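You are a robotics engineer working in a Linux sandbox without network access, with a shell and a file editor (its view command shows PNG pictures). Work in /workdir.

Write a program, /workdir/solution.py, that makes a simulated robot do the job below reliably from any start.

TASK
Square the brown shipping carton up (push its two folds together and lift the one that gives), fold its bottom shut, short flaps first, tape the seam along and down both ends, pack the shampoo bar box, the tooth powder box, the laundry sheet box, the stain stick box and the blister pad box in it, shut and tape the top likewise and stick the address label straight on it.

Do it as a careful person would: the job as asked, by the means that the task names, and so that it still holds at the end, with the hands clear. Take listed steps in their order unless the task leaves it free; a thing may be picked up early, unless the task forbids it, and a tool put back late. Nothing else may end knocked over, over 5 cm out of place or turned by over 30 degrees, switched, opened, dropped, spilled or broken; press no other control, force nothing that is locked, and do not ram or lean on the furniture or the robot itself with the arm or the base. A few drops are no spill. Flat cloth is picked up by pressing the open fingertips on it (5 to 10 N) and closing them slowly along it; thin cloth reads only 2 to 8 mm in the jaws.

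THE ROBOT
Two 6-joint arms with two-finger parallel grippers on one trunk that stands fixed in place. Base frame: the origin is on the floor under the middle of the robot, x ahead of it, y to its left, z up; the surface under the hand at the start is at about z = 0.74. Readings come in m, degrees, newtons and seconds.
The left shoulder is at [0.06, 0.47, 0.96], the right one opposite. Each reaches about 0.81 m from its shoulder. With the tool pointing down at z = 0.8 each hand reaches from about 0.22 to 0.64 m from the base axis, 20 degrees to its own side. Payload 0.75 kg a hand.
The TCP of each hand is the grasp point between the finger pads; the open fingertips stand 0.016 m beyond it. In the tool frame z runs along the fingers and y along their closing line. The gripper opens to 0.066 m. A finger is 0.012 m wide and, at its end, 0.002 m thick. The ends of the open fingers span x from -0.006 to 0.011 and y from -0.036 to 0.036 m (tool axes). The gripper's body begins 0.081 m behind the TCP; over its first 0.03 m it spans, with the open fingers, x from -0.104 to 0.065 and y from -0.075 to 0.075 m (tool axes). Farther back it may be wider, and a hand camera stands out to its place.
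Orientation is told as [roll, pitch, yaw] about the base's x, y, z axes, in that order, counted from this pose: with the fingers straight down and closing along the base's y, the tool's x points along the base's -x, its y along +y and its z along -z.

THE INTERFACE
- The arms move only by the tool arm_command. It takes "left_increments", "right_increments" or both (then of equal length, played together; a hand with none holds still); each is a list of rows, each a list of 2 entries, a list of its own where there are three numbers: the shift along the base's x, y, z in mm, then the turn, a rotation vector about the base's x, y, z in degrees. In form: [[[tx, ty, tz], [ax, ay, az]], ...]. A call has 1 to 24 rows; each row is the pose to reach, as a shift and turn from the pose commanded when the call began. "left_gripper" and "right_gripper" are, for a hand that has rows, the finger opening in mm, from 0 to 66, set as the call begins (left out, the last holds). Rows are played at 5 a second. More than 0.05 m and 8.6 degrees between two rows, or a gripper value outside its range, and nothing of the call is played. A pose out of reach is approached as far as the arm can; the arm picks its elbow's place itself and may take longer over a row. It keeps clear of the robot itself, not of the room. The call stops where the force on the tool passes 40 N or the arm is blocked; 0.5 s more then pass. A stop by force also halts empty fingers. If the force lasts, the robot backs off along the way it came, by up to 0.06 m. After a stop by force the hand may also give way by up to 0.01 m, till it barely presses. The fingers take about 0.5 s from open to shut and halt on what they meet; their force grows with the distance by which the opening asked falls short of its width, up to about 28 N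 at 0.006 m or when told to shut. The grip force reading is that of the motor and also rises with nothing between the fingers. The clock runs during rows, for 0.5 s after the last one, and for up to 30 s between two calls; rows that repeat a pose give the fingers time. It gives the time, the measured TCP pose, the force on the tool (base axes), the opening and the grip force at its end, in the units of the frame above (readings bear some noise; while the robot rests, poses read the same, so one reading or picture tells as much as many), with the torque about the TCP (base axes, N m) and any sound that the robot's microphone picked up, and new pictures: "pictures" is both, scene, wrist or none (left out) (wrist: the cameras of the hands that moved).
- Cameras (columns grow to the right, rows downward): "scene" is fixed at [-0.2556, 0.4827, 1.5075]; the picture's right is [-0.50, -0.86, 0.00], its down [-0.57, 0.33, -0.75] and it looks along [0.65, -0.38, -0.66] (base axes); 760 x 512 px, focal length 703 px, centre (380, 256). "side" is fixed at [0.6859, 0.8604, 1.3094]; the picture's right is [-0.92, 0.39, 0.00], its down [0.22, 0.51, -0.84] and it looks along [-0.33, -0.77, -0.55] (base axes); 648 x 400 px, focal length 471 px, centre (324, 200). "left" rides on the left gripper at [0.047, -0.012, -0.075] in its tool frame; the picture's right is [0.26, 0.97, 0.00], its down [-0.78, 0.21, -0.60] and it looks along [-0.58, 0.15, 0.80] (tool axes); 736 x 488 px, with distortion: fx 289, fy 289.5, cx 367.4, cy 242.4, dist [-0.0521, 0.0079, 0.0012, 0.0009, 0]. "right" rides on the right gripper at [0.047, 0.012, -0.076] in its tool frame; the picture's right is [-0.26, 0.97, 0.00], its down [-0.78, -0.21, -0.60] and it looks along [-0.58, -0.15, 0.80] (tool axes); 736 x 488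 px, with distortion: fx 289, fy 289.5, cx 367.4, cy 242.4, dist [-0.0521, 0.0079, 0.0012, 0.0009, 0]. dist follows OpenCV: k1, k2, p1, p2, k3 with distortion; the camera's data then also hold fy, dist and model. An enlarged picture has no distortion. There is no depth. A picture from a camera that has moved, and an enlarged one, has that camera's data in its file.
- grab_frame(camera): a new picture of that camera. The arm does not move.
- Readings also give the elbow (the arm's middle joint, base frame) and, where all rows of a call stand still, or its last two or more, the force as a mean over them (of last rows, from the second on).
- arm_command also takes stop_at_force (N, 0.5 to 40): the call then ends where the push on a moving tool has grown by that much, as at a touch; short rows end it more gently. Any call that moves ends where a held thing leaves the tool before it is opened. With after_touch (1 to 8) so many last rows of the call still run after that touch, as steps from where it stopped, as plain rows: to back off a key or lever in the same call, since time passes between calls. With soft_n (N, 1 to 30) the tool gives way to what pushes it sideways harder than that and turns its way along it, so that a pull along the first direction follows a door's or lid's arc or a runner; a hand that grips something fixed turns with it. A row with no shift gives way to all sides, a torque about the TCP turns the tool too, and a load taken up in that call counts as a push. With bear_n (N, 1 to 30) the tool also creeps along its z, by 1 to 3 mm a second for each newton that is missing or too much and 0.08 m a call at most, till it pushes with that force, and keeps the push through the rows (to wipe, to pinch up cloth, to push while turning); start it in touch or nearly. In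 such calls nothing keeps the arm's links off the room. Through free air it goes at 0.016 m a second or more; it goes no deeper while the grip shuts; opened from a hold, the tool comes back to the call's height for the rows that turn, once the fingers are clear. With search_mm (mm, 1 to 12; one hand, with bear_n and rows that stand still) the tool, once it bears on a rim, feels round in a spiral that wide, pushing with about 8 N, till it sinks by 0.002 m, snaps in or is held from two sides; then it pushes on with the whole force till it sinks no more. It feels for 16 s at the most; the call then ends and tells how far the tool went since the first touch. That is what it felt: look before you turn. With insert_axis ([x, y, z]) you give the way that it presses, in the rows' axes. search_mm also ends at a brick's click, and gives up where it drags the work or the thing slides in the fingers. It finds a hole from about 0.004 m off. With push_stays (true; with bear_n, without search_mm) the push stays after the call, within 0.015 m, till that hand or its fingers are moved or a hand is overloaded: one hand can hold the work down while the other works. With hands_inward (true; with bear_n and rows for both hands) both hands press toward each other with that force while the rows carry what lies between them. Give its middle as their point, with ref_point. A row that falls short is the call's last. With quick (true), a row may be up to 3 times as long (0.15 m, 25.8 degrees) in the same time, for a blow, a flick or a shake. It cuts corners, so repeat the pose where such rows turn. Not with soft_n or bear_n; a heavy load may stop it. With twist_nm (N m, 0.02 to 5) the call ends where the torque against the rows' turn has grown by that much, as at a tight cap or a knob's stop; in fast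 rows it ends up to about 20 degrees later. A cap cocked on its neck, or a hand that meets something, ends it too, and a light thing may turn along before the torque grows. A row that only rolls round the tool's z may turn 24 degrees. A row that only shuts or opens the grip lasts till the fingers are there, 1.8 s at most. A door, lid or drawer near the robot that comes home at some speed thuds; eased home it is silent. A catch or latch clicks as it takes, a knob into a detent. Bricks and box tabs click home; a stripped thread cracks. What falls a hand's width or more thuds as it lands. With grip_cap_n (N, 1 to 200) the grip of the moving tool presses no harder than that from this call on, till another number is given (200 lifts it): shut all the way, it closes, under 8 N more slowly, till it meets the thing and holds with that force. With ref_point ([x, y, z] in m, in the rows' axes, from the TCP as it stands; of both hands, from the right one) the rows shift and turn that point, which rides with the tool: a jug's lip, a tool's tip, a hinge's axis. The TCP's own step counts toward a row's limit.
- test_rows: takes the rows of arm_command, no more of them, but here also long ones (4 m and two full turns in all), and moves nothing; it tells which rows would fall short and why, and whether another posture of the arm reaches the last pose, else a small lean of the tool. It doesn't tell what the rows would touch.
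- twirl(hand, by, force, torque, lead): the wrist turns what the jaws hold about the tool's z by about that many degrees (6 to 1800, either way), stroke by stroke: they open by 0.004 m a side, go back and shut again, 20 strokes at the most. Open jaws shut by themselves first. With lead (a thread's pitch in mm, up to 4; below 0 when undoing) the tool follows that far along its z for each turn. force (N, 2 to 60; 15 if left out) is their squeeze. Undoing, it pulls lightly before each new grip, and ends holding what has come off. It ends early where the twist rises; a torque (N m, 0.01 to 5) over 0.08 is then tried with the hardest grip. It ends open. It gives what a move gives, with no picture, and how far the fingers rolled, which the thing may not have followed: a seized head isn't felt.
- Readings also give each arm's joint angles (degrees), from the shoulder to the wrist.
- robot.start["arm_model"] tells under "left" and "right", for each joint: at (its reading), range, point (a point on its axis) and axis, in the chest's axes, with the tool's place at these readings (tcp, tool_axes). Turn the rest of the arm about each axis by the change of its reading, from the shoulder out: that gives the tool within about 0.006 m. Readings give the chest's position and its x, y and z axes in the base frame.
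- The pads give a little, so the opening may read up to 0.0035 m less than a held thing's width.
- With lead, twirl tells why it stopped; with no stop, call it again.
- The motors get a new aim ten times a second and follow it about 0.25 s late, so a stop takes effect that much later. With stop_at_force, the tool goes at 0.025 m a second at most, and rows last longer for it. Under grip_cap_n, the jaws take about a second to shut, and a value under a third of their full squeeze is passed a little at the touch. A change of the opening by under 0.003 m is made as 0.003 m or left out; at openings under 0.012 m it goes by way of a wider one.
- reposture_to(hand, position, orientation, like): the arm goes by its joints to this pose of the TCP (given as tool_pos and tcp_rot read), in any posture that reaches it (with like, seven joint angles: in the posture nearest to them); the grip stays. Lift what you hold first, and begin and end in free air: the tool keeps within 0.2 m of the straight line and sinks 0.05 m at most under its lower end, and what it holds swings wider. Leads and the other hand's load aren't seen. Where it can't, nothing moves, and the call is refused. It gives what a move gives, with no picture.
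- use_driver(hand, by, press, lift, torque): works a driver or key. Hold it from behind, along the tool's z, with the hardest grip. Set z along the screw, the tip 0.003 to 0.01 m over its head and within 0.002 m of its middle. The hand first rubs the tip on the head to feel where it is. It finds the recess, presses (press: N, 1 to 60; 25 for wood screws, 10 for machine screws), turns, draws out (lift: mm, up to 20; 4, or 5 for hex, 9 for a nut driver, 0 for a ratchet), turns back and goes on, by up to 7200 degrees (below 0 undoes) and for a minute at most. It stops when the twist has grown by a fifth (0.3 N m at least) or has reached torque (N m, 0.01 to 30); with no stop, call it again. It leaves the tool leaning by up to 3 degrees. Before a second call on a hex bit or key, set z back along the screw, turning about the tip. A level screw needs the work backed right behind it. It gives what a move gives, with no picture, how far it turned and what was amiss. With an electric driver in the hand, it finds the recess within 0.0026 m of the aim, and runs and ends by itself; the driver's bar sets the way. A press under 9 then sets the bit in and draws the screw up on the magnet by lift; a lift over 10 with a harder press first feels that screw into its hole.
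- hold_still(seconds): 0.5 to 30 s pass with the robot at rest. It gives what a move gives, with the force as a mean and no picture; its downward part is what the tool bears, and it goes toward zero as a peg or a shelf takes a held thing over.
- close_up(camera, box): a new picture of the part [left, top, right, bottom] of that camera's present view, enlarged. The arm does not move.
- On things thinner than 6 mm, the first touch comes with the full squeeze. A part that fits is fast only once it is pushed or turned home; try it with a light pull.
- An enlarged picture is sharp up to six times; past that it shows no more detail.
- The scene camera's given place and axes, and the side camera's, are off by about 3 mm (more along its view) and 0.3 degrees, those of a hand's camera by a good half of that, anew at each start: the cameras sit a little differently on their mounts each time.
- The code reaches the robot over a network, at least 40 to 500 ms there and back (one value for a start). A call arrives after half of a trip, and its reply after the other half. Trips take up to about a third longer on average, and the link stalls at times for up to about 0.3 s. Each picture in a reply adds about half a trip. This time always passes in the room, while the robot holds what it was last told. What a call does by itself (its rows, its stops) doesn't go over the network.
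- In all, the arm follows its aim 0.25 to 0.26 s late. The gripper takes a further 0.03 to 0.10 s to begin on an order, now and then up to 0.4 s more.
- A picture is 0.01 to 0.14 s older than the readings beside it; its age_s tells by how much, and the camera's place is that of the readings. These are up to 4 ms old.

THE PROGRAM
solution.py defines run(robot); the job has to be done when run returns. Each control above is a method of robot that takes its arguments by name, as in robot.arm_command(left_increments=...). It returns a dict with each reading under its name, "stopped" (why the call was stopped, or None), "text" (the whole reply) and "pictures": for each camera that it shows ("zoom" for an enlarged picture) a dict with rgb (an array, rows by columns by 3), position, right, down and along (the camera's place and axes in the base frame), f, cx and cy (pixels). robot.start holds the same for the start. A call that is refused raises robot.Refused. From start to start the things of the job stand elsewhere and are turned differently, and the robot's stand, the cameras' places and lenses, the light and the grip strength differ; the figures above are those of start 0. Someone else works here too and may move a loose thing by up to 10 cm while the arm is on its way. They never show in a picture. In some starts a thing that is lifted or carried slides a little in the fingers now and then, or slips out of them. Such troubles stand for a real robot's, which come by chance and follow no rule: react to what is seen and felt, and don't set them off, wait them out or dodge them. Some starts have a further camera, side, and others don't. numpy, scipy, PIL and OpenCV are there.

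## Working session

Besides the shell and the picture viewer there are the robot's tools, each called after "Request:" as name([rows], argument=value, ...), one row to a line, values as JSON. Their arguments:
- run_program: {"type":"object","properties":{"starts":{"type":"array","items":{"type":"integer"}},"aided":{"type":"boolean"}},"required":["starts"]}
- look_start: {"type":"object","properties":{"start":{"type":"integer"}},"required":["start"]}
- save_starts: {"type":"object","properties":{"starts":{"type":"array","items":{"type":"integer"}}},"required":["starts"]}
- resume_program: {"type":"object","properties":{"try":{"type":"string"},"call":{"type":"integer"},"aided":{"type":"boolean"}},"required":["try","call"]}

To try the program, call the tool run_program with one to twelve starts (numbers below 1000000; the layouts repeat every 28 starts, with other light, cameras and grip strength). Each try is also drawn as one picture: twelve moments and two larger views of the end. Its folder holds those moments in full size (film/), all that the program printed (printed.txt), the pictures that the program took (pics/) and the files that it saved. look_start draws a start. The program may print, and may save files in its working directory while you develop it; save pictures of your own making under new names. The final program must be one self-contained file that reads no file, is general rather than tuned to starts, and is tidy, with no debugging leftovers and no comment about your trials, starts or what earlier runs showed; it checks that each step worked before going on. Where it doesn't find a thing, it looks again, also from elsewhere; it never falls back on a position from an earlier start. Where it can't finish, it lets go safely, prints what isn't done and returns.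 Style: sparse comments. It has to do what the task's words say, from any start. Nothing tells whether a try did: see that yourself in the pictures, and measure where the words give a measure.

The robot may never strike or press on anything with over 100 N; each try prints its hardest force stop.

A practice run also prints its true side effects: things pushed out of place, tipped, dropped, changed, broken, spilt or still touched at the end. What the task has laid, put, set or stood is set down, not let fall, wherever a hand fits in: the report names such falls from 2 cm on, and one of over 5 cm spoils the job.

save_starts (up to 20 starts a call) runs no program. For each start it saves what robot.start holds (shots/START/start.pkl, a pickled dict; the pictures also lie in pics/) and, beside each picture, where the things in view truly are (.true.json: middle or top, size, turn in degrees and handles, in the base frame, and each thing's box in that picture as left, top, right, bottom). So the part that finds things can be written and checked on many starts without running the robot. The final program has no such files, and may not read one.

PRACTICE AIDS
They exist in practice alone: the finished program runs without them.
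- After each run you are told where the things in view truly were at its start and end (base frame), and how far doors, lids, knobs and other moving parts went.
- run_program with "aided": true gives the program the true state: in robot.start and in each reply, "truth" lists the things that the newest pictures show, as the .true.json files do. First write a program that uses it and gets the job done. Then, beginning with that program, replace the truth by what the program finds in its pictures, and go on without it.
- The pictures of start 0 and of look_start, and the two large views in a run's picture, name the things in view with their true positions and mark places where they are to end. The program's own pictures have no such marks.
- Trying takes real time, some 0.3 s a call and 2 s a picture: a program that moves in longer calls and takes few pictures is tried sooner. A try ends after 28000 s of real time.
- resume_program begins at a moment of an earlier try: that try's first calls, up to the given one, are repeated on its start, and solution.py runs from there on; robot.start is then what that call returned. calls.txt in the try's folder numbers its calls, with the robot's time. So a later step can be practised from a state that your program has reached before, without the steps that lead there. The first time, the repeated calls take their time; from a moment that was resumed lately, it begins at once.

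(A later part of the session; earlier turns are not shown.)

```bash
cd /workdir; cat src/d_robot.py src/e_fit.py src/f_carton.py
```

```text
class Trouble(Exception):
    """A step did not work."""


class Machine:
    """Both arms and the cameras."""

    def __init__(self, robot):
        self.robot = robot
        self.left, self.right = (Arm(name, robot.start) for name in HANDS)
        self.arms = {"left": self.left, "right": self.right}
        self.fixed = {name: View(p) for name, p in robot.start["pictures"].items() if name in ("scene", "side")}
        self.stopped = None

    def take(self, reply):
        for arm in self.arms.values():
            arm.read(reply)
        self.stopped = reply.get("stopped")
        return reply

    def move(self, left=None, right=None, speed=0.15, turn=37.0, grip=None, push=None, rest=0, ease=True, **options):
        """Take the hands along their poses, leg by leg in step (m/s, degrees/s). By hand: grip in mm, push in N at the end."""
        grip = dict(grip or {})
        push = {name: (self.arms[name].push, np.zeros(3) + force) for name, force in (push or {}).items()}
        paths = {name: [] for name in [*grip, *push]}
        paths.update({name: [p] if isinstance(p, Pose) else list(p) for name, p in zip(HANDS, (left, right)) if p is not None})
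        legs = max(1, *map(len, paths.values()))
        for name, path in paths.items():
            path.insert(0, self.arms[name].goal)
            path += [path[-1]] * (legs + 1 - len(path))
        gaps = np.array([[path[k].gap(path[k + 1]) for k in range(legs)] for path in paths.values()])
        marks = np.r_[0, np.cumsum((gaps / (0.2 * vec(speed, turn))).max((0, 2)) + 1e-6)]
        marks *= max([1] + [norm(b - a) / 3 / marks[-1] for a, b in push.values()])
        tail = min(0.25 * marks[-1], 0.3) if ease and marks[-1] > 0.5 else 0
        times = np.linspace(0, marks[-1] - tail, int(np.ceil(marks[-1] - tail - 1e-3)) + 1)[1:].tolist()
        times += [marks[-1]] * (rest + (tail > 0 or not times))
        places = np.interp(times, marks, np.arange(legs + 1))
        arms = [self.arms[name] for name in paths]
        rows = [[arm.sent for arm in arms]]
        for s in places:
            k = min(int(s), legs - 1)
            for name, (old, new) in push.items():
                self.arms[name].push = old + (new - old) * np.interp(s, np.arange(legs + 1), marks) / marks[-1]
            last, row = rows[-1], [arm.command(paths[arm.name][k].blend(paths[arm.name][k + 1], s - k)) for arm in arms]
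            parts = int(max((a.gap(b) / vec(0.048, 8.4)).max() for a, b in zip(last, row))) + 1
            rows += [[a.blend(b, (n + 1) / parts) for a, b in zip(last, row)] for n in range(parts)]
        for first in range(1, len(rows), 24):
            call = dict(options)
            for arm, poses in zip(arms, zip(*rows[first:first + 24])):
                call[arm.name + "_increments"] = [[(1000 * (p.p - arm.sent.p)).tolist(), rotvec(p.R @ arm.sent.R.T).tolist()] for p in poses]
                arm.sent = poses[-1]
                if arm.name in grip:
                    call[arm.name + "_gripper"] = float(grip.pop(arm.name))
            self.take(self.robot.arm_command(**call))
            if self.stopped:
                for arm in arms:
                    arm.push = vec(0, 0, 0)
                    arm.let_be()
                    arm.sent = arm.told
                return False
        return True

    def settle(self, *arms, within=0.0008, tries=2):
        """Bring free hands exactly to their goals."""
        for _ in range(tries):
            off = [arm for arm in arms if norm(arm.lag) > within]
            if not off:
                break
            for arm in off:
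                arm.learn()
            self.move(**{arm.name: arm.goal for arm in off})

    def feel(self, *arms, way=-Z, first=0.006, reach=0.02, step=0.003):
        """Step the hands on until each is held up. Gives how far each got, or None where it met nothing."""
        start = {arm: (arm.goal, arm.tip) for arm in arms}
        got = dict.fromkeys(arms)
        for far in np.arange(first, reach + step / 2, step):
            free = [arm for arm in arms if got[arm] is None]
            if free:
                whole = self.move(**{arm.name: start[arm][0].moved(far * way) for arm in free}, speed=0.025)
                for arm in free:
                    gone = (arm.tip - start[arm][1]) @ way
                    if far - gone > 0.0025 or not whole:
                        got[arm] = gone
        return [got[arm] for arm in arms]

    def swing(self, left=None, right=None, **options):
        """Go through free air by the joints. A goal is a pose or joint angles."""
        paths = {}
        for name, goal in zip(HANDS, (left, right)):
            if goal is not None:
                arm = self.arms[name]
                here = arm.chain.solve(arm.goal, arm.aim + arm.offset)[0]
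                there = arm.chain.solve(goal)[0] if isinstance(goal, Pose) else goal
                paths[name] = [arm.chain.forward(here + s * (there - here)) for s in np.linspace(0, 1, 25)[1:]]
        return self.move(**paths, **{"speed": 0.2, **options})

    def reposture(self, arm, pose, joints=None):
        q = (arm.chain.solve(pose)[0] if joints is None else joints) - arm.offset
        q -= (arm.SAG + arm.FLEX) * arm.strain(q)
        sent = arm.chain.forward(q)
        self.take(self.robot.reposture_to(hand=arm.name, position=sent.p.tolist(), orientation=to_rpy(sent.R).tolist(), like=np.insert(q, 2, 0).tolist()))
        arm.sent = sent
        arm.let_be()

    def hand_view(self, arm):
        view = View(self.robot.grab_frame(camera=arm.name)["pictures"][arm.name])
        view.arm, view.q, view.mount = arm, arm.q.copy(), arm.told.inv() @ view.pose
        view.pose = arm.pose @ view.mount @ arm.lens
        return view
def refine(residuals, x, spread, scale, rounds=3):
    """Robust Gauss-Newton fit of x, held near 0 by its spread."""
    x = np.array(x, float)
    for _ in range(rounds):
        r = residuals(x)
        J = np.column_stack([(residuals(x + 0.01 * d) - r) / 0.01 for d in np.eye(len(x))])
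        step = np.zeros(len(x))
        for _ in range(5):
            w = 1 / (1 + ((r + J @ step) / scale) ** 2) / scale ** 2
            H = J.T @ (J * w[:, None]) + np.diag(spread ** -2.0)
            step = -np.linalg.solve(H, J.T @ (w * r) + x / spread ** 2)
        x += step
    return x, np.sqrt(np.diag(np.linalg.inv(H)))


def tones(view):
    """Per pixel: log of red over blue, of red over green, and of the brightness."""
    if not hasattr(view, "tones"):
        f = np.log(cv2.GaussianBlur(view.rgb.astype(np.float32), (0, 0), 0.6) + 6)
        view.tones = np.dstack([f[..., 0] - f[..., 2], f[..., 0] - f[..., 1], f.mean(2)])
    return view.tones


def find_edges(view, camera, points, along, outward, reach, face):
    """Look across each model edge for where the colour `face` ends. Gives which were found, the pixels and normals."""
    px = view.project(points, camera)
    t = view.project(points + 1e-3 * along, camera) - px
    t /= np.linalg.norm(t, axis=1)[:, None] + 1e-9
    n = np.column_stack([t[:, 1], -t[:, 0]])
    n *= np.sign(((view.project(points + 1e-3 * outward, camera) - px) * n).sum(1))[:, None]
    s = np.arange(-reach - 3, reach + 3.1, 0.5)
    line = px[:, None] + s[None, :, None] * n[:, None]
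    profile = np.mean([view.sample(tones(view), line + k * t[:, None]) for k in (-1, 0, 1)], 0)
    f = np.dstack([profile[..., 0], np.exp(profile[..., 2] - face[2])])
    inside = (np.abs(profile[:, :-6] - face) < (0.15, 0.07, 0.5)).all(2)
    step = np.linalg.norm(f[:, 6:] - f[:, :-6], axis=2) * inside * np.exp(-0.5 * (s[3:-3] / reach) ** 2)
    k, rows = step.argmax(1), np.arange(len(px))
    fine = np.linalg.norm(f[:, 4:-2] - f[:, 2:-4], axis=2)
    w = np.maximum(fine - 0.3 * fine[rows, k][:, None], 0) * (np.abs(np.arange(step.shape[1]) - k[:, None]) <= 3)
    found = px + ((w * s[3:-3]).sum(1) / (w.sum(1) + 1e-9))[:, None] * n
    good = (step[rows, k] > 0.2) & (view.sample(tones(view), (found + 7 * n)[None])[0, :, 2] > face[2] - 0.9)
    return np.nonzero(good)[0], found[good], n[good]
TABLE = 0.74
LONG, SHORT, CARD = 0.24, 0.17, 0.0035
HALF_LONG, HALF_SHORT, FLAP = 0.051, 0.047, 0.086
HALF = 0.1366
FRONT, RIGHT, BACK, LEFT = range(4)


def sincos(degrees):
    return np.sin(np.radians(degrees)), np.cos(np.radians(degrees))


class Carton:
    """The opened carton. Its x runs along the long walls, its z toward the flaps being worked on."""

    def __init__(self, pose, corner=90.0):
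        self.pose, self.corner = pose, corner

    def hinge(self, k, end=1):
        """A flap's crease: x along it, y out of the carton, z along the unfolded flap."""
        sin, cos = sincos(self.corner)
        side = 1 if k in (RIGHT, BACK) else -1
        if k in (FRONT, BACK):
            p, out = side * SHORT / 2 * vec(cos, sin, 0) + end * HALF_LONG * Z, side * Y
        else:
            p, out = side * LONG / 2 * X + end * HALF_SHORT * Z, side * vec(sin, -cos, 0)
        return self.pose @ Pose(p, aim(end * Z, out))

    def flap(self, k, angle, end=1):
        return self.hinge(k, end) @ Pose(vec(0, 0, 0), rot(X, angle))
```

```bash
cd /workdir; cat src/g_calib.py src/h_job.py src/i_square.py
```

```text
def flat_outline(slots):
    """Points on the rim of the flat carton's upper face, with the rim's direction and its outward side."""
    left, slot, right, gap = -LONG / 2, SHORT - LONG / 2, SHORT + LONG / 2, 0.0025
    at = lambda u, w: vec(u, w, 0.0068 + 0.0059 * min((u - left) / SHORT, 1))
    sides = [(at(left, -0.045), at(left, 0.045), -X, 5), (at(right, -0.045), at(right, 0.045), X, 5)]
    for s in (1, -1):
        near, short, long = s * 0.055, s * 0.1338, s * 0.1366
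        sides += [(at(left + gap, short), at(slot - gap, short), s * Y, 8), (at(slot + gap, long), at(right - gap, long), s * Y, 14),
                  (at(left + gap, near), at(left + gap, short), -X, 5), (at(right - gap, near), at(right - gap, long), X, 5)]
        if slots:
            sides += [(at(slot - gap, near), at(slot - gap, short), X, 4), (at(slot + gap, near), at(slot + gap, long), -X, 4)]
    rows = [(p, unit(b - a), out) for a, b, out, n in sides for p in np.linspace(a, b, n + 2)[1:-1]]
    return [np.array(column) for column in zip(*rows)]


def calibrate(views, flat):
    """Fit the joints' zero errors, the hand cameras' mounts and the flat carton's pose to pictures of the carton."""
    arms = sorted({v.arm for v in views if v.arm}, key=lambda arm: arm.name)
    spread = np.r_[8, 8, 1.5, [1.2, 0.7, 0.5, 3.5, 1.2, 3.5, 1.2, 1.2, 1.2, 0.2, 0.2, 0.2] * len(arms), [2, 2, 3, 0.2, 0.2, 0.2] * sum(not v.arm for v in views)]
    shift = lambda y: Pose(y[:3] / 1000, from_rotvec(y[3:6]))
    carton = lambda x: flat @ Pose(vec(x[0], x[1], 0) / 1000, rot(Z, x[2]))
    bent = [v.q + v.arm.FLEX * v.arm.chain.torques(v.q) if v.arm else None for v in views]

    def cameras(x):
        rest = iter(x[3 + 12 * len(arms):].reshape(-1, 6))
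        for v, q in zip(views, bent):
            if v.arm:
                y = x[3 + 12 * arms.index(v.arm):]
                yield v.arm.chain.forward(q + y[:6]) @ v.mount @ shift(y[6:12])
            else:
                yield v.pose @ shift(next(rest))

    x = np.zeros(len(spread))
    for reach in (45, 30, 18, 10, 5, 3):
        points, along, outward = flat_outline(reach <= 5)
        place, seen = carton(x), []
        for v, camera in zip(views, cameras(x)):
            inner = v.sample(tones(v), v.project(place @ (0.6 * points + 0.4 * points.mean(0)), camera)[None])[0]
            face = np.median(inner[inner[:, 2] > np.percentile(inner[:, 2], 85) - 0.5], 0)
            seen.append(find_edges(v, camera, place @ points, along @ place.R.T, outward @ place.R.T, reach, face))

        def residuals(x):
            rim = carton(x) @ points
            return np.concatenate([((v.project(rim[k], camera) - px) * n).sum(1) for v, camera, (k, px, n) in zip(views, cameras(x), seen)])

        x, doubt = refine(residuals, x, spread, max(reach / 4, 0.8), 2)
    for k, arm in enumerate(arms):
        arm.offset, arm.lens = x[3 + 12 * k:][:6], shift(x[3 + 12 * k + 6:])
        arm.let_be()
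    return carton(x), np.mean(np.abs(residuals(x)) < 1.5), doubt
class Job(Machine):
    def calibrate(self, flat):
        """Look at the flat carton from several postures to learn where the hands truly are."""
        views, middle = list(self.fixed.values()), flat @ vec(SHORT / 2, 0, 0)
        for x, y, z, roll in ((0.33, 0.14, 0.96, -30), (0.27, 0.32, 0.94, -100), (0.47, 0.28, 0.94, -95), (0.52, 0.38, 0.94, 105)):
            poses = []
            for side in (1, -1):
                p = vec(x, side * y, z)
                d = unit(middle - p)
                poses.append(Pose(p, rot(d, side * roll) @ aim(d, np.cross(Z, d)) @ rot(Y, 17)))
            self.swing(*poses, rest=1)
            for arm in self.arms.values():
                arm.learn()
                views.append(self.hand_view(arm))
        return calibrate(views, flat)
def hand(azimuth, dip, roll=0.0):
    """Tool axes for fingers pointing that way. Roll 0: jaws level, camera mount up; 180: mount down."""
    z = toward(azimuth, dip)
    return rot(z, roll) @ aim(z, toward(azimuth + 90))


def tip_at(p, R, x=0.0025, y=0.0):
    return Pose(p - R @ vec(x, y, 0.016), R)


class Squaring(Job):
    def square(self, flat, over=135):
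        left, right = self.left, self.right
        e, yaw, jaws = flat.R[:, 0], heading(flat.R[:, 0]), 0.022
        left.point, right.point = vec(0.0075, 0, 0.016), vec(0.0025, -jaws / 2, 0.016)
        stop = lambda p, dip=66: tip_at(p, hand(yaw, dip, 180), 0.0075)
        hook = lambda p, dip=76: tip_at(p, hand(yaw + 180, dip, 90), 0.0025, -jaws / 2)
        arc = lambda angle: SHORT * (sincos(angle)[1] * e + sincos(angle)[0] * Z)
        heel, toe = flat @ vec(-LONG / 2, 0, 0.0041), flat @ vec(LONG / 2 + SHORT, 0, 0.002)
        self.swing(stop(heel - 0.012 * e + 0.09 * Z), hook(toe + 0.006 * e + 0.09 * Z), grip={"left": 60, "right": 1000 * jaws})
        self.move(stop(heel - 0.012 * e + 0.012 * Z), hook(toe + 0.006 * e + 0.018 * Z), speed=0.1)
        self.settle(left, right, within=0.002, tries=1)
        self.feel(left, right, first=0.012, reach=0.03)
        heel[2], toe[2] = left.tip[2], right.tip[2] + 0.0066
        log('touch', r1([heel[2] - TABLE - 0.0041, toe[2] - TABLE - 0.0086], 1000))
        for rise, force in ((0, 13), (-0.001, 16), (0.001, 16)):
            self.move(stop(heel - 0.012 * e + 0.0015 * Z), hook(toe + 0.006 * e + rise * Z), speed=0.04)
            self.settle(right, within=0.0007, tries=1)
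            self.move(stop(heel + 0.0005 * Z), hook(toe + rise * Z), speed=0.02)
            self.move(push={"left": 7 * e - 2 * Z, "right": -7 * e})
            log('heights', r1([left.tip[2] - heel[2] + 0.0041, right.tip[2] - toe[2] + 0.0086], 1000))
            span = (right.tip - left.tip) @ e
            self.move(right=hook(toe + arc(10) - arc(2)), speed=0.04, push={"left": force * e - 2 * Z, "right": -force * e})
            self.move(right=hook(toe + arc(21) - arc(2)), speed=0.05, push={"left": 8 * e - 2 * Z, "right": -8 * e})
            shrunk = span - (right.tip - left.tip) @ e
            log('shrunk', r1(shrunk, 1000))
            if 0.007 < shrunk < 0.02 or self.mock:
                break
            self.move(right=hook(toe + 0.002 * Z), speed=0.06, push={"left": 2 * e, "right": -2 * e})
            self.move(push={"left": 0, "right": 0})
        else:
            raise Trouble("the carton did not open")
        shift = ((left.tip - heel) @ e) * e
        heel, pivot = heel + shift + 0.0007 * Z, toe + shift - arc(2)
        slid = lambda angle: min(0.13, (arc(21) - arc(angle)) @ e) * e
        for angles, force in ((np.linspace(21, 45, 5), 4), (np.linspace(45, 84, 7), 3)):
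            line = unit(pivot + arc(angles[-1]) - heel)
            self.move([stop(heel + slid(t), np.interp(t, [50, 84], [66, 58])) for t in angles[1:]],
                      [hook(pivot + slid(t) + arc(t), np.interp(t, [21, 84], [76, 70])) for t in angles[1:]],
                      speed=0.07, push={"left": force * e, "right": -force * line})
        angle = np.degrees(np.arccos((SHORT + (right.tip - left.tip) @ e - span) / SHORT))
        log('angle', r1(angle))
        self.move(push={"right": -2 * e})
        self.feel(right, first=0.003, reach=0.015)
        depth = -right.lag[2]
        pivot = right.tip - arc(angle) - 0.006 * Z
        self.move([left.goal], [hook(pivot + arc(angle), 70)], speed=0.03)
        away = left.goal.moved(-0.02 * e + 0.003 * Z)
        self.move(away, speed=0.04, push={"left": 0})
        self.move(away.moved(-0.22 * away.R[:, 2]))
        for t0, t1 in ((angle, 100), (100, 115), (115, over)):
            self.move(right=[hook(pivot + arc(t), 70) for t in np.linspace(t0, t1, 5)[1:]], speed=0.06)
        self.move(right=[hook(pivot + arc(t) * (1 + (over - t) / 500), 70) for t in np.linspace(over, 95, 7)[1:]], speed=0.06, push={"right": 0})
        self.move(right=right.goal.moved(0.03 * Z + 0.03 * e))

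    def stand(self, tube, place):
        """Pinch the lying tube by its upper flap, hang it up and set it on its top flaps."""
        arm = self.right
        arm.point = vec(0, 0, 0)
        grasp = Pose(vec(0, CARD / 2, FLAP - 0.016), rot(Y, SKEW) @ aim(-Z, ROLL * Y))
        held = lambda carton, bend: carton.flap(BACK, -bend) @ grasp
        start = held(tube, 18).moved(-0.016 * Z)
        back = 0.05 * tube.pose.R[:, 2]
        self.swing(right=start.moved(back + 0.05 * Z), grip={"right": 55})
        self.move(right=[start.moved(back), start], speed=0.1)
        self.move(right=held(tube, 18), grip={"right": 0}, speed=0.03, rest=3)
        end = held(place, 24)
        self.move(right=arm.goal.moved(0.09 * Z + 0.4 * back * -1), speed=0.1)
        hung = Pose(vec(*(end.p[:2] + place.pose.p[:2]) / 2, 1.085), rot(tube.pose.R[:, 0], -70) @ arm.goal.R)
        self.swing(right=hung, speed=0.15)
        self.swing(right=Pose(vec(*end.p[:2], 1.06), end.R), speed=0.15)
        self.move(right=[end.moved(0.01 * Z), held(place, 0).moved(-0.001 * Z)], speed=0.05)
        self.move(grip={"right": 40}, rest=2)
        self.move(right=arm.goal.moved(0.06 * Z))
```

```bash
cd /workdir; cat exp/dev.py exp/e11.py; cat build.sh; cat tools/lg.sh tools/st.sh
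```

```text
import json, pickle, time
T0 = time.time()
LOG = open('log.txt', 'w')
def log(*a):
    print(*a, file=LOG, flush=True)
np.set_printoptions(precision=4, suppress=True, linewidth=200)
def r1(v, k=1): return np.round(np.array(v) * k, 1).tolist()
LAYOUTS = {0: [-0.26, 0.48, 1.51], 1: [0.11, 1.27, 2.07], 2: [-0.04, 0.58, 1.73], 3: [0.04, 1.01, 1.65], 4: [0.13, 0.43, 1.66], 5: [0.12, 1.05, 1.7], 6: [0.34, 0.76, 1.49], 7: [-0.44, -0.71, 1.77], 8: [0.35, -0.58, 1.67], 9: [0.5, 0.89, 1.54], 10: [0.86, 1.16, 1.67], 11: [0.75, 0.91, 1.9], 12: [0.16, 0.5, 1.71], 13: [0.32, 0.78, 1.42], 14: [0.24, 0.76, 1.47], 15: [0.21, 0.94, 1.38], 16: [-0.01, 1.51, 1.87], 17: [0.19, 0.57, 1.73], 18: [0.08, -0.73, 1.54], 19: [0.33, -0.48, 1.72], 20: [0.14, 0.85, 1.39], 21: [-0.03, 1.41, 1.94], 22: [0.17, -0.74, 1.52], 23: [-0.56, -0.65, 1.73], 24: [-0.14, -0.66, 1.67], 25: [0.82, -0.57, 1.59], 26: [0.02, 0.6, 1.63], 27: [0.31, 1.0, 1.43]}
def layout(robot):
    p = robot.start['pictures']['scene']['position']
    return min(LAYOUTS, key=lambda k: norm(p - LAYOUTS[k]))
CAL = {12: ([1.2, -3.0, 0.0], -0.1, [[-0.6, -0.5, -0.2, 2.9, -1.1, -0.7], [1.3, 0.6, -0.1, -2.7, -0.6, 4.5]]), 15: ([-10.7, 8.2, 0.0], 0.7, [[-0.2, -0.5, 0.3, -2.6, 3.0, -1.8], [0.6, -0.9, 0.3, 1.3, -1.1, 0.7]]), 23: ([-2.0, -0.9, 0.0], -0.5, [[0.1, -0.3, -0.1, 0.8, -0.3, -2.1], [1.5, -0.7, 0.2, -4.6, 0.0, 1.8]]), 9: ([-3.6, -2.6, 0.0], -0.5, [[-0.6, -0.9, 0.4, 3.3, -0.3, 0.8], [1.4, -0.6, 0.3, -4.6, 0.4, -1.4]]), 2: ([1.7, 0.7, 0.0], -0.4, [[-1.0, -0.4, 0.3, 3.1, -1.9, 1.7], [1.5, -0.4, -0.2, -3.4, -0.8, 2.0]]), 22: ([1.8, 2.6, 0.0], -0.3, [[1.1, -0.3, 0.1, -2.8, -1.7, 1.7], [-0.0, -0.5, -0.4, 0.9, -0.8, 5.3]]), 26: ([-2.5, -5.7, 0.0], -0.0, [[-0.2, -0.5, -0.4, 3.2, -0.8, 1.6], [-0.9, -0.9, 0.5, 1.4, 1.1, -0.3]]), 5: ([-0.6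, -1.4, 0.0], -0.4, [[-0.3, -0.4, -0.2, 2.4, -0.8, 1.9], [-2.1, -1.1, 0.3, 5.0, 0.8, 2.2]]), 21: ([-5.8, 4.7, 0.0], 0.4, [[0.6, -0.6, 0.5, -3.5, 0.8, 2.1], [0.2, -1.2, 0.8, 1.0, -1.5, 1.6]])}
class Spy:
    def __init__(s, robot): s.r = robot; s.start = robot.start; s.Refused = robot.Refused; s.n = 0; s.truth = {}; s.last = robot.start; s.rec = []; s.note(robot.start)
    def note(s, r):
        for t in r.get('truth') or []: s.truth[t['name'].replace('brown shipping carton', 'C').strip()] = t
        if 'left_tool_pos' in r: s.last = r
    def __getattr__(s, name):
        def f(**k):
            r = getattr(s.r, name)(**k); s.n += 1; s.note(r)
            s.rec.append((name, k, {a: b for a, b in r.items() if a not in ('pictures', 'text')}))
            return r
        return f
class Dev(Squaring):
    def __init__(s, robot):
        s.mock = getattr(robot, 'mock', False) is True
        super().__init__(Spy(robot)); s.truth = s.robot.truth; s.states = {}; s.keep = {}
    def show(s, tag='', hands=HANDS):
        r = s.robot.last
        out = '[%d] %s t=%.1f rt=%.0f %s' % (s.robot.n, tag, r['t'], time.time() - T0, r.get('stopped') or '')
        for h in hands:
            a = s.arms[h]; p = a.pose
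            out += ' | %s %s d=%s r=%s F=%s w=%.1f q=%s' % (h[0], np.round(p.p * 1000).astype(int).tolist(), r1(-a.lag, 1000), r1(rotvec(p.R @ a.goal.R.T)), np.round(r[h + '_ft_force']).astype(int).tolist(), a.width * 1000, np.round(a.q).astype(int).tolist())
        out += ' # ' + s.state()
        extra = [l for l in r['text'].split('\n') if l and not l.startswith(('left_', 'right_', 'chest', 't:', 'stop', 'truth')) and 'joints allow' not in l]
        if extra: out += ' || ' + ' | '.join(extra)[:200]
        log(out.replace(', ', ' '))
        s.states[s.robot.n] = s.freeze()
    def move(s, left=None, right=None, tag='', **k):
        ok = super().move(left, right, **k)
        s.show(tag, [h for h, p in zip(HANDS, (left, right)) if p is not None or h in (k.get('grip') or {}) or h in (k.get('push') or {})])
        return ok
    def reposture(s, arm, *a, **k):
        super().reposture(arm, *a, **k); s.show('reposture', [arm.name])
    def snap(s, cam='scene', at=None, half=0.25):
        if at is None or cam not in s.fixed: r = s.robot.grab_frame(camera=cam)
        else:
            v = s.fixed[cam]; u, w = v.project(at); hh = v.f[0] * half / norm(v.pose.p - at); hw = hh * v.size[0] / v.size[1]
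            r = s.robot.close_up(camera=cam, box=[int(max(0, u - hw)), int(max(0, w - hh)), int(min(v.size[0], u + hw)), int(min(v.size[1], w + hh))])
        log('[%d] picture' % s.robot.n, cam)
    def state(s):
        T = s.truth
        out = ' '.join('%s=%s' % (''.join(w[0] for w in k.split()[1:]), t['now']) for k, t in sorted(T.items()) if k.startswith('C ') and 'now' in t and k not in ('C back wall', 'C right wall') and abs(t['now']) > 0.45)
        if 'C' in T: t = T['C']; out += ' C=%s/%d/%d' % (np.round(np.array(t['centre']) * 1000).astype(int).tolist(), t['yaw'], t.get('tilt', 0))
        return out
    @property
    def theta(s): return s.truth['C left wall']['now']
    def true_flat(s):
        th = s.truth
        if 'C' in th: t = th['C']; return Pose([*t['centre'][:2], 0.74], rot(Z, t['yaw']))
        t = th['C left wall']; R = rot(Z, heading(t['axis']) + 90); return Pose(vec(*t['centre'][:2], 0.74) + 0.035 * R[:, 0], R)
    def cal(s):
        F0 = s.true_flat()
        if s.mock:
            globals()['calibrate'] = lambda v, f: (f, 1, 0)
        F, ok, doubt = s.calibrate(F0)
        log('cal', r1(F.p - F0.p, 1000), r1(heading(F.R[:, 0]) - heading(F0.R[:, 0])), round(ok, 2), [r1(a.offset) for a in s.arms.values()])
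        return F
    def cached(s, n):
        dp, dy, offs = CAL[n]
        for a, o in zip(s.arms.values(), offs): a.offset = vec(*o); a.let_be()
        s.left.drift[1], s.right.drift[1] = 0.13, 0.38
        s.err = (vec(*dp) / 1000, dy)
        return s.flat()
    def flat(s):
        F = s.true_flat()
        return F.moved(s.err[0]).turned(Z, s.err[1])
    def done(s):
        pickle.dump(s.robot.rec, open('rec.pkl', 'wb')); pickle.dump(s.states, open('states.pkl', 'wb'))
    def freeze(s):
        def plain(v):
            if isinstance(v, Pose): return ('Pose', v.p.tolist(), v.R.tolist())
            if isinstance(v, np.ndarray): return ('arr', v.tolist())
            if isinstance(v, dict): return {k: plain(x) for k, x in v.items()}
            if isinstance(v, (list, tuple)): return [plain(x) for x in v]
            return v.item() if isinstance(v, np.generic) else v
        arms = {h: {k: v for k, v in vars(a).items() if k not in ('chain', 'told', 'q', 'width', 'force')} for h, a in s.arms.items()}
        return plain(dict(arms=arms, keep=s.keep, n=s.robot.n, truth=s.truth))
    def thaw(s, state):
        def back(v):
            if isinstance(v, tuple): return Pose(v[1], v[2]) if v[0] == 'Pose' else np.array(v[1])
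            if isinstance(v, dict): return {k: back(x) for k, x in v.items()}
            return [back(x) for x in v] if isinstance(v, list) else v
        state = back(state)
        for h, a in s.arms.items(): vars(a).update(state['arms'][h])
        s.keep, s.robot.n = state['keep'], state['n']
        for k, v in state['truth'].items(): s.truth.setdefault(k, v)
    def seen(s):
        s.fresh = {}
        for cam in s.fixed:
            r = s.robot.grab_frame(camera=cam)
            for t in r.get('truth') or []:
                if 'carton' in t['name']: s.fresh[t['name'].replace('brown shipping carton', 'C').strip()] = t
    def t_carton(s, guess, bottom=True):
        """Fit the carton's true pose to the parts in view."""
        if s.mock: return guess
        s.seen(); T = s.fresh; names = ['front', 'right', 'back', 'left']
        th = next((t['now'] if 'back' not in k else 180 - t['now'] for k, t in T.items() if k.endswith('wall')), s.theta)
        def make(x): return Carton(Pose(guess.pose.p + x[:3], from_rotvec(x[3:]) @ guess.pose.R), th)
        def res(x):
            c, out = make(x), []
            for k, n in enumerate(names):
                t = T.get('C' if k == 0 else 'C %s wall' % n)
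                if t: out += list(c.hinge(k) @ vec(0, CARD / 2, -(HALF_SHORT if k % 2 else HALF_LONG)) - t['centre'])
                for end, w in ((1, 'bottom'), (-1, 'top')):
                    t = T.get('C %s %s flap' % (n, w))
                    if t: out += list(c.flap(k, t['now'], end) @ vec(0, CARD / 2, FLAP / 2) - t['centre'])
            return np.r_[out, x[3:] * 1e-6]
        f = least_squares(res, np.zeros(6), x_scale=[.001] * 3 + [1] * 3); c = make(f.x)
        log('carton', r1(c.pose.p, 1000), 'yaw', r1(heading(c.pose.R[:, 0])), 'z', np.round(c.pose.R[:, 2], 2), 'th', th, 'parts', len(T), 'res', r1(np.abs(f.fun).max(), 1000), s.state())
        c.pose = c.pose.moved(s.err[0])
        return c
SKEW,ROLL=25,-1
def friction(d,F):
    e=F.R[:,0]; yaw=heading(e); L=d.left
    for name,R,x,w in(('closed90',hand(yaw,90,180),0.0025,0),('open90',hand(yaw,90,180),0.0025,60),('open62',hand(yaw,62,180),-0.0025,60),('open45',hand(yaw,45,0),0.0075,60)):
        F=d.flat(); L.point=vec(x,0,0.016); P=lambda u,h: tip_at(F@vec(u,0,0.007+h),R,x)
        d.swing(P(-0.03,0.06),grip={'left':w}); d.move(P(-0.03,0.012))
        d.move(P(-0.07,0.012),speed=0.03,tag=name+' free-'); d.move(P(-0.03,0.012),speed=0.03,tag='free+')
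        d.move(P(-0.03,-0.006),speed=0.03,tag='press')
        d.move(P(-0.08,-0.006),speed=0.03,tag='drag-'); d.move(P(-0.02,-0.006),speed=0.03,tag='drag+')
        d.move(P(-0.02,0.05))
def pushers(d,c,ks,phi,r,out=0.0,dip=56,up=0):
    poses=[]
    for k,az in zip(ks,(-62,66)):
        f=c.flap(k,phi); n=c.hinge(k).R[:,1]
        poses.append(tip_at(f@vec(0,CARD+out+0.003*sincos(phi)[1],r)+up*Z,hand(az,dip,180),0.0025))
    return poses
def sides(c,ks): return sorted(ks,key=lambda k:-c.hinge(k).p[1])
def fold_test(d,c):
    for a in d.arms.values(): a.point=vec(0.0025,0,0.016)
    ks=sides(c,(LEFT,RIGHT))
    d.swing(*pushers(d,c,ks,0,0.055,0.05,up=0.06),grip={'left':0,'right':0})
    d.move(*pushers(d,c,ks,0,0.055,0.02))
    def at(phi):
        return Carton(c.pose@Pose(vec(0,0,0),rot(Z,-(90-c.corner)*0.4*min(1,phi/90))),np.interp(phi,[0,90],[c.corner,90]))
    last=0
    for top in(45,90,115,135):
        d.move(*zip(*[pushers(d,at(p),ks,p,0.055,dip=np.interp(p,[0,90,135],[56,62,70])) for p in np.linspace(last,top,5)]),speed=0.06,tag='short %d'%top)
        last=top
    d.snap('scene',c.pose.p,0.25)
    d.move(*zip(*[pushers(d,at(90),ks,p,0.055,dip=np.interp(p,[0,90,135],[56,62,70])) for p in np.linspace(135,50,5)]),speed=0.06,tag='back')
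    d.move(*[a.goal.moved(0.08*Z) for a in d.arms.values()])
    c=d.t_carton(c); d.snap('scene',c.pose.p,0.25); d.snap('side',c.pose.p,0.25)
    ks=sides(c,(FRONT,BACK))
    d.move(*pushers(d,c,ks,0,0.065,0.035,up=0.05)); d.move(*pushers(d,c,ks,0,0.065,0.035))
    for a,b in((0,45),(45,90),(90,10)):
        d.move(*zip(*[pushers(d,c,ks,p,0.065) for p in np.linspace(a,b,5)]),speed=0.06,tag='long %d'%b)
        if b==90: d.keep['c']=[c.pose,c.corner]; d.t_carton(c); d.snap('scene',c.pose.p,0.25); d.snap('side',c.pose.p,0.25)
def run(robot):
    d=Dev(robot); n=layout(robot); log(time.strftime('%H:%M:%S'),n)
    try:
        F=d.cached(n)
        if n==12: return friction(d,F)
        d.square(F,137)
        tube=d.t_carton(Carton(Pose(F@vec(0.155,0,0.085),np.column_stack([F.R[:,0],Z,-F.R[:,1]])),73))
        place=Carton(Pose([0.40,-0.05,TABLE+HALF],rot(Z,{9:125,5:110,22:135}[n])),tube.corner)
        d.stand(tube,place)
        d.move(right=d.right.goal.moved(-0.1*Y))
        c=d.t_carton(place); d.snap('scene',c.pose.p,0.25)
        if c.pose.R[2,2]>0.95: fold_test(d,c)
    finally: d.done()
#!/bin/bash
# usage: build.sh exp/file.py  (dev build)
cd /workdir; for f in src/*.py exp/dev.py "$@"; do cat $f; echo; echo; done > solution.py; python3 -m py_compile solution.py
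#!/bin/bash
# lg.sh run start tail [width] [sed-extra]
cd /workdir; r=$(printf "runs/%03d_start%d" $1 $2); echo $r; tail -5 $r/printed.txt; grep -v '] picture' $r/log.txt | sed -e 's/stopped in row \([0-9]* (.\).*measured one/STOP \1/' -e 's/ r=\[[^]]*\]//g' -e 's/ w=[0-9.]* q=\[[^]]*\]//g' -e 's/ rt=[0-9]*//' -e 's/  */ /g' -e "${5:-s/xxx//}" | tail -${3:-30} | cut -c1-${4:-220}
#!/bin/bash
# st.sh run start tail : only tags and carton state
cd /workdir; r=$(printf "runs/%03d_start%d" $1 $2); echo $r; tail -5 $r/printed.txt; grep -v '] picture' $r/log.txt | sed -e 's/stopped in row \([0-9]* (.\).*measured one/STOP \1/' -e 's/ rt=[0-9]*//' -e 's/ | [lr] [^#]*//' -e 's/  */ /g' | tail -${3:-30} | cut -c1-${4:-160}
```

```bash
cd /workdir; ls runs/022_start9 runs/022_start9/pics; tools/st.sh 22 9 32 200; cat tools/mont.py
```

```text
runs/022_start9:
calls.txt
film
film.png
log.txt
pics
printed.txt
rec.pkl
solution.py
states.pkl

runs/022_start9/pics:
000_left.json
000_left.png
000_right.json
000_right.png
000_scene.json
000_scene.png
000_side.json
000_side.png
032_scene.json
032_scene.png
033_side.json
033_side.png
047_scene.json
047_scene.png
048_side.json
048_side.png
049_zoom.json
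049_zoom.png
057_zoom.json
057_zoom.png
061_scene.json
061_scene.png
062_side.json
062_side.png
063_zoom.json
063_zoom.png
064_zoom.json
064_zoom.png
070_scene.json
070_scene.png
071_side.json
071_side.png
072_zoom.json
072_zoom.png
073_zoom.json
073_zoom.png
runs/022_start9
[21] t=32.1 # lw=103.8 C=[433 -42 742]/-93/0
[22] t=33.8 # lw=117.9 C=[433 -39 742]/-93/0
[23] t=35.8 # fbf=0.6 lw=135.0 C=[436 -27 742]/-94/0
[24] t=38.9 # fbf=0.6 lw=77.2 C=[435 -29 742]/-94/0
[25] t=40.3 # fbf=0.6 lw=73.7 C=[435 -29 742]/-94/0
carton [433.5, -53.1, 825.5] yaw -93.5 z [-1. 0.06 -0. ] th 73.7 parts 11 res 0.4 fbf=0.6 lw=73.7 C=[435, -29, 742]/-94/0
[28] t=45.5 # fbf=1.2 lw=59.7 C=[430 -17 742]/-98/0
[29] t=47.3 # fbf=1.2 lw=59.7 C=[430 -17 742]/-98/0
[30] t=49.4 # bbf=-7.3 fbf=1.0 lw=62.3 C=[415 -17 754]/-97/7
[31] t=51.3 # fbf=1.0 lw=75.4 C=[393 -51 823]/-96/18
[32] t=54.7 # bbf=-15.1 fbf=1.0 lw=71.7 C=[216 -14 921]/-93/72
[33] t=59.6 # bbf=-18.7 fbf=1.0 lw=73.1 C=[483 -21 960]/122/93
[34] t=62.3 # bbf=-2.7 fbf=1.0 lw=69.8 C=[486 -19 887]/125/90
[35] t=63.7 # bbf=-10.2 fbf=1.0 lw=69.9 C=[492 -25 876]/124/90
[36] t=65.0 # bbf=-10.2 fbf=1.0 lw=69.9 rtf=1.1 C=[492 -25 876]/124/90
[37] t=66.7 # bbf=-10.2 fbf=1.0 lw=69.9 rtf=1.1 C=[492 -25 876]/124/90
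carton [407.8, -45.9, 876.2] yaw 123.6 z [ 0. -0. 1.] th 69.9 parts 10 res 0.7 bbf=-10.2 fbf=1.0 lw=69.9 rtf=1.1 C=[492, -25, 876]/124/90
[41] t=70.4 # bbf=-10.2 fbf=1.0 ltf=-0.9 lw=69.9 rtf=1.1 C=[492 -25 876]/124/90
[42] t=71.7 # bbf=-10.2 fbf=1.0 ltf=-0.9 lw=69.9 rtf=1.1 C=[492 -25 876]/124/90
[43] short 45 t=73.8 # bbf=-10.2 fbf=-0.9 lbf=3.0 ltf=-0.9 lw=37.7 rbf=1.8 rtf=1.1 C=[468 -34 876]/153/90
[44] short 90 t=75.5 # bbf=-14.7 fbf=-1.2 lbf=1.3 ltf=-0.9 lw=23.9 rbf=1.5 rtf=1.1 C=[488 -41 876]/157/90
[45] short 115 t=76.8 # bbf=-12.3 lbf=1.2 ltf=-1.1 lw=29.1 rbf=1.2 rtf=1.1 C=[477 -3 876]/176/90
[46] short 135 t=78.1 # bbf=-12.0 lbf=1.2 ltf=-1.1 lw=35.0 rbf=1.2 rtf=1.1 C=[477 -1 876]/175/90
[48] back t=80.6 # bbf=-11.5 fbf=0.6 lbf=0.8 ltf=-1.1 lw=42.9 rbf=1.3 rtf=1.1 C=[484 9 876]/-179/83
[49] t=82.1 # bbf=-11.4 btf=0.7 fbf=0.7 lbf=0.8 ltf=-1.1 lw=50.2 rbf=1.2 rtf=1.1 C=[485 -8 876]/-174/90
carton [437.4, -80.1, 876.1] yaw -174.3 z [0. 0. 1.] th 50.19999999999999 parts 10 res 0.7 bbf=-11.4 btf=0.7 fbf=0.7 lbf=0.8 ltf=-1.1 lw=50.2 rbf=1.2 rtf=1.1 C=[485, -8, 876]/-174/90
[54] t=84.7 # bbf=-11.4 btf=0.7 fbf=0.7 lbf=0.8 ltf=-1.1 lw=50.2 rbf=1.2 rtf=1.1 C=[485 -8 876]/-174/90
[55] t=86.0 # bbf=-11.4 btf=0.7 fbf=0.7 lbf=0.8 ltf=-1.1 lw=50.2 rbf=1.2 rtf=1.1 C=[485 -8 876]/-174/90
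[56] long 45 t=88.2 # bbf=-9.4 btf=0.7 fbf=2.0 ftf=0.5 ltf=-1.1 lw=31.4 rbf=1.2 rtf=1.1 C=[500 -64 876]/138/90
[57] long 90 t=90.1 # bbf=-9.2 fbf=2.6 ftf=0.5 lbf=-1.3 ltf=-1.1 lw=21.3 rbf=1.2 rtf=1.1 C=[489 -91 876]/130/90
carton [412.3, -52.0, 876.2] yaw 130.5 z [0. 0. 1.] th 21.19999999999999 parts 10 res 0.7 bbf=-9.3 fbf=2.6 ftf=0.5 lbf=-1.3 ltf=-1.1 lw=21.2 rbf=1.2 rtf=1.1 C=[489, -91, 876]/130/90
[62] long 10 t=93.5 # bbf=-9.9 fbf=1.5 ftf=-0.5 lbf=-1.3 ltf=-1.1 lw=45.7 rbf=1.2 rtf=1.1 C=[509 -52 876]/141/90
import sys,cv2,numpy as np
def mont(files,out,cols=2,scale=1.0,labels=None):
    ims=[cv2.imread(f) if isinstance(f,str) else f for f in files]
    ims=[cv2.resize(i,None,fx=scale,fy=scale,interpolation=cv2.INTER_AREA if scale<1 else cv2.INTER_CUBIC) for i in ims]
    h=max(i.shape[0] for i in ims);w=max(i.shape[1] for i in ims)
    rows=(len(ims)+cols-1)//cols
    M=np.zeros((rows*h,cols*w,3),np.uint8)
    for k,i in enumerate(ims):
        r,c=divmod(k,cols);M[r*h:r*h+i.shape[0],c*w:c*w+i.shape[1]]=i
        lab=labels[k] if labels else (files[k].split('/')[-1] if isinstance(files[k],str) else str(k))
        cv2.putText(M,lab,(c*w+4,r*h+14),0,0.45,(0,0,255),1)
    cv2.imwrite(out,M)
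if __name__=='__main__':
    mont(sys.argv[4:],sys.argv[1],int(sys.argv[2]),float(sys.argv[3]))
```

```bash
cd /workdir; python tools/mont.py view/m.png 3 0.6 runs/022_start9/pics/*zoom*.png; ls -la view/m.png
```

```text
-rw-r--r-- 1 agent agent 1108048 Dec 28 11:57 view/m.png
```

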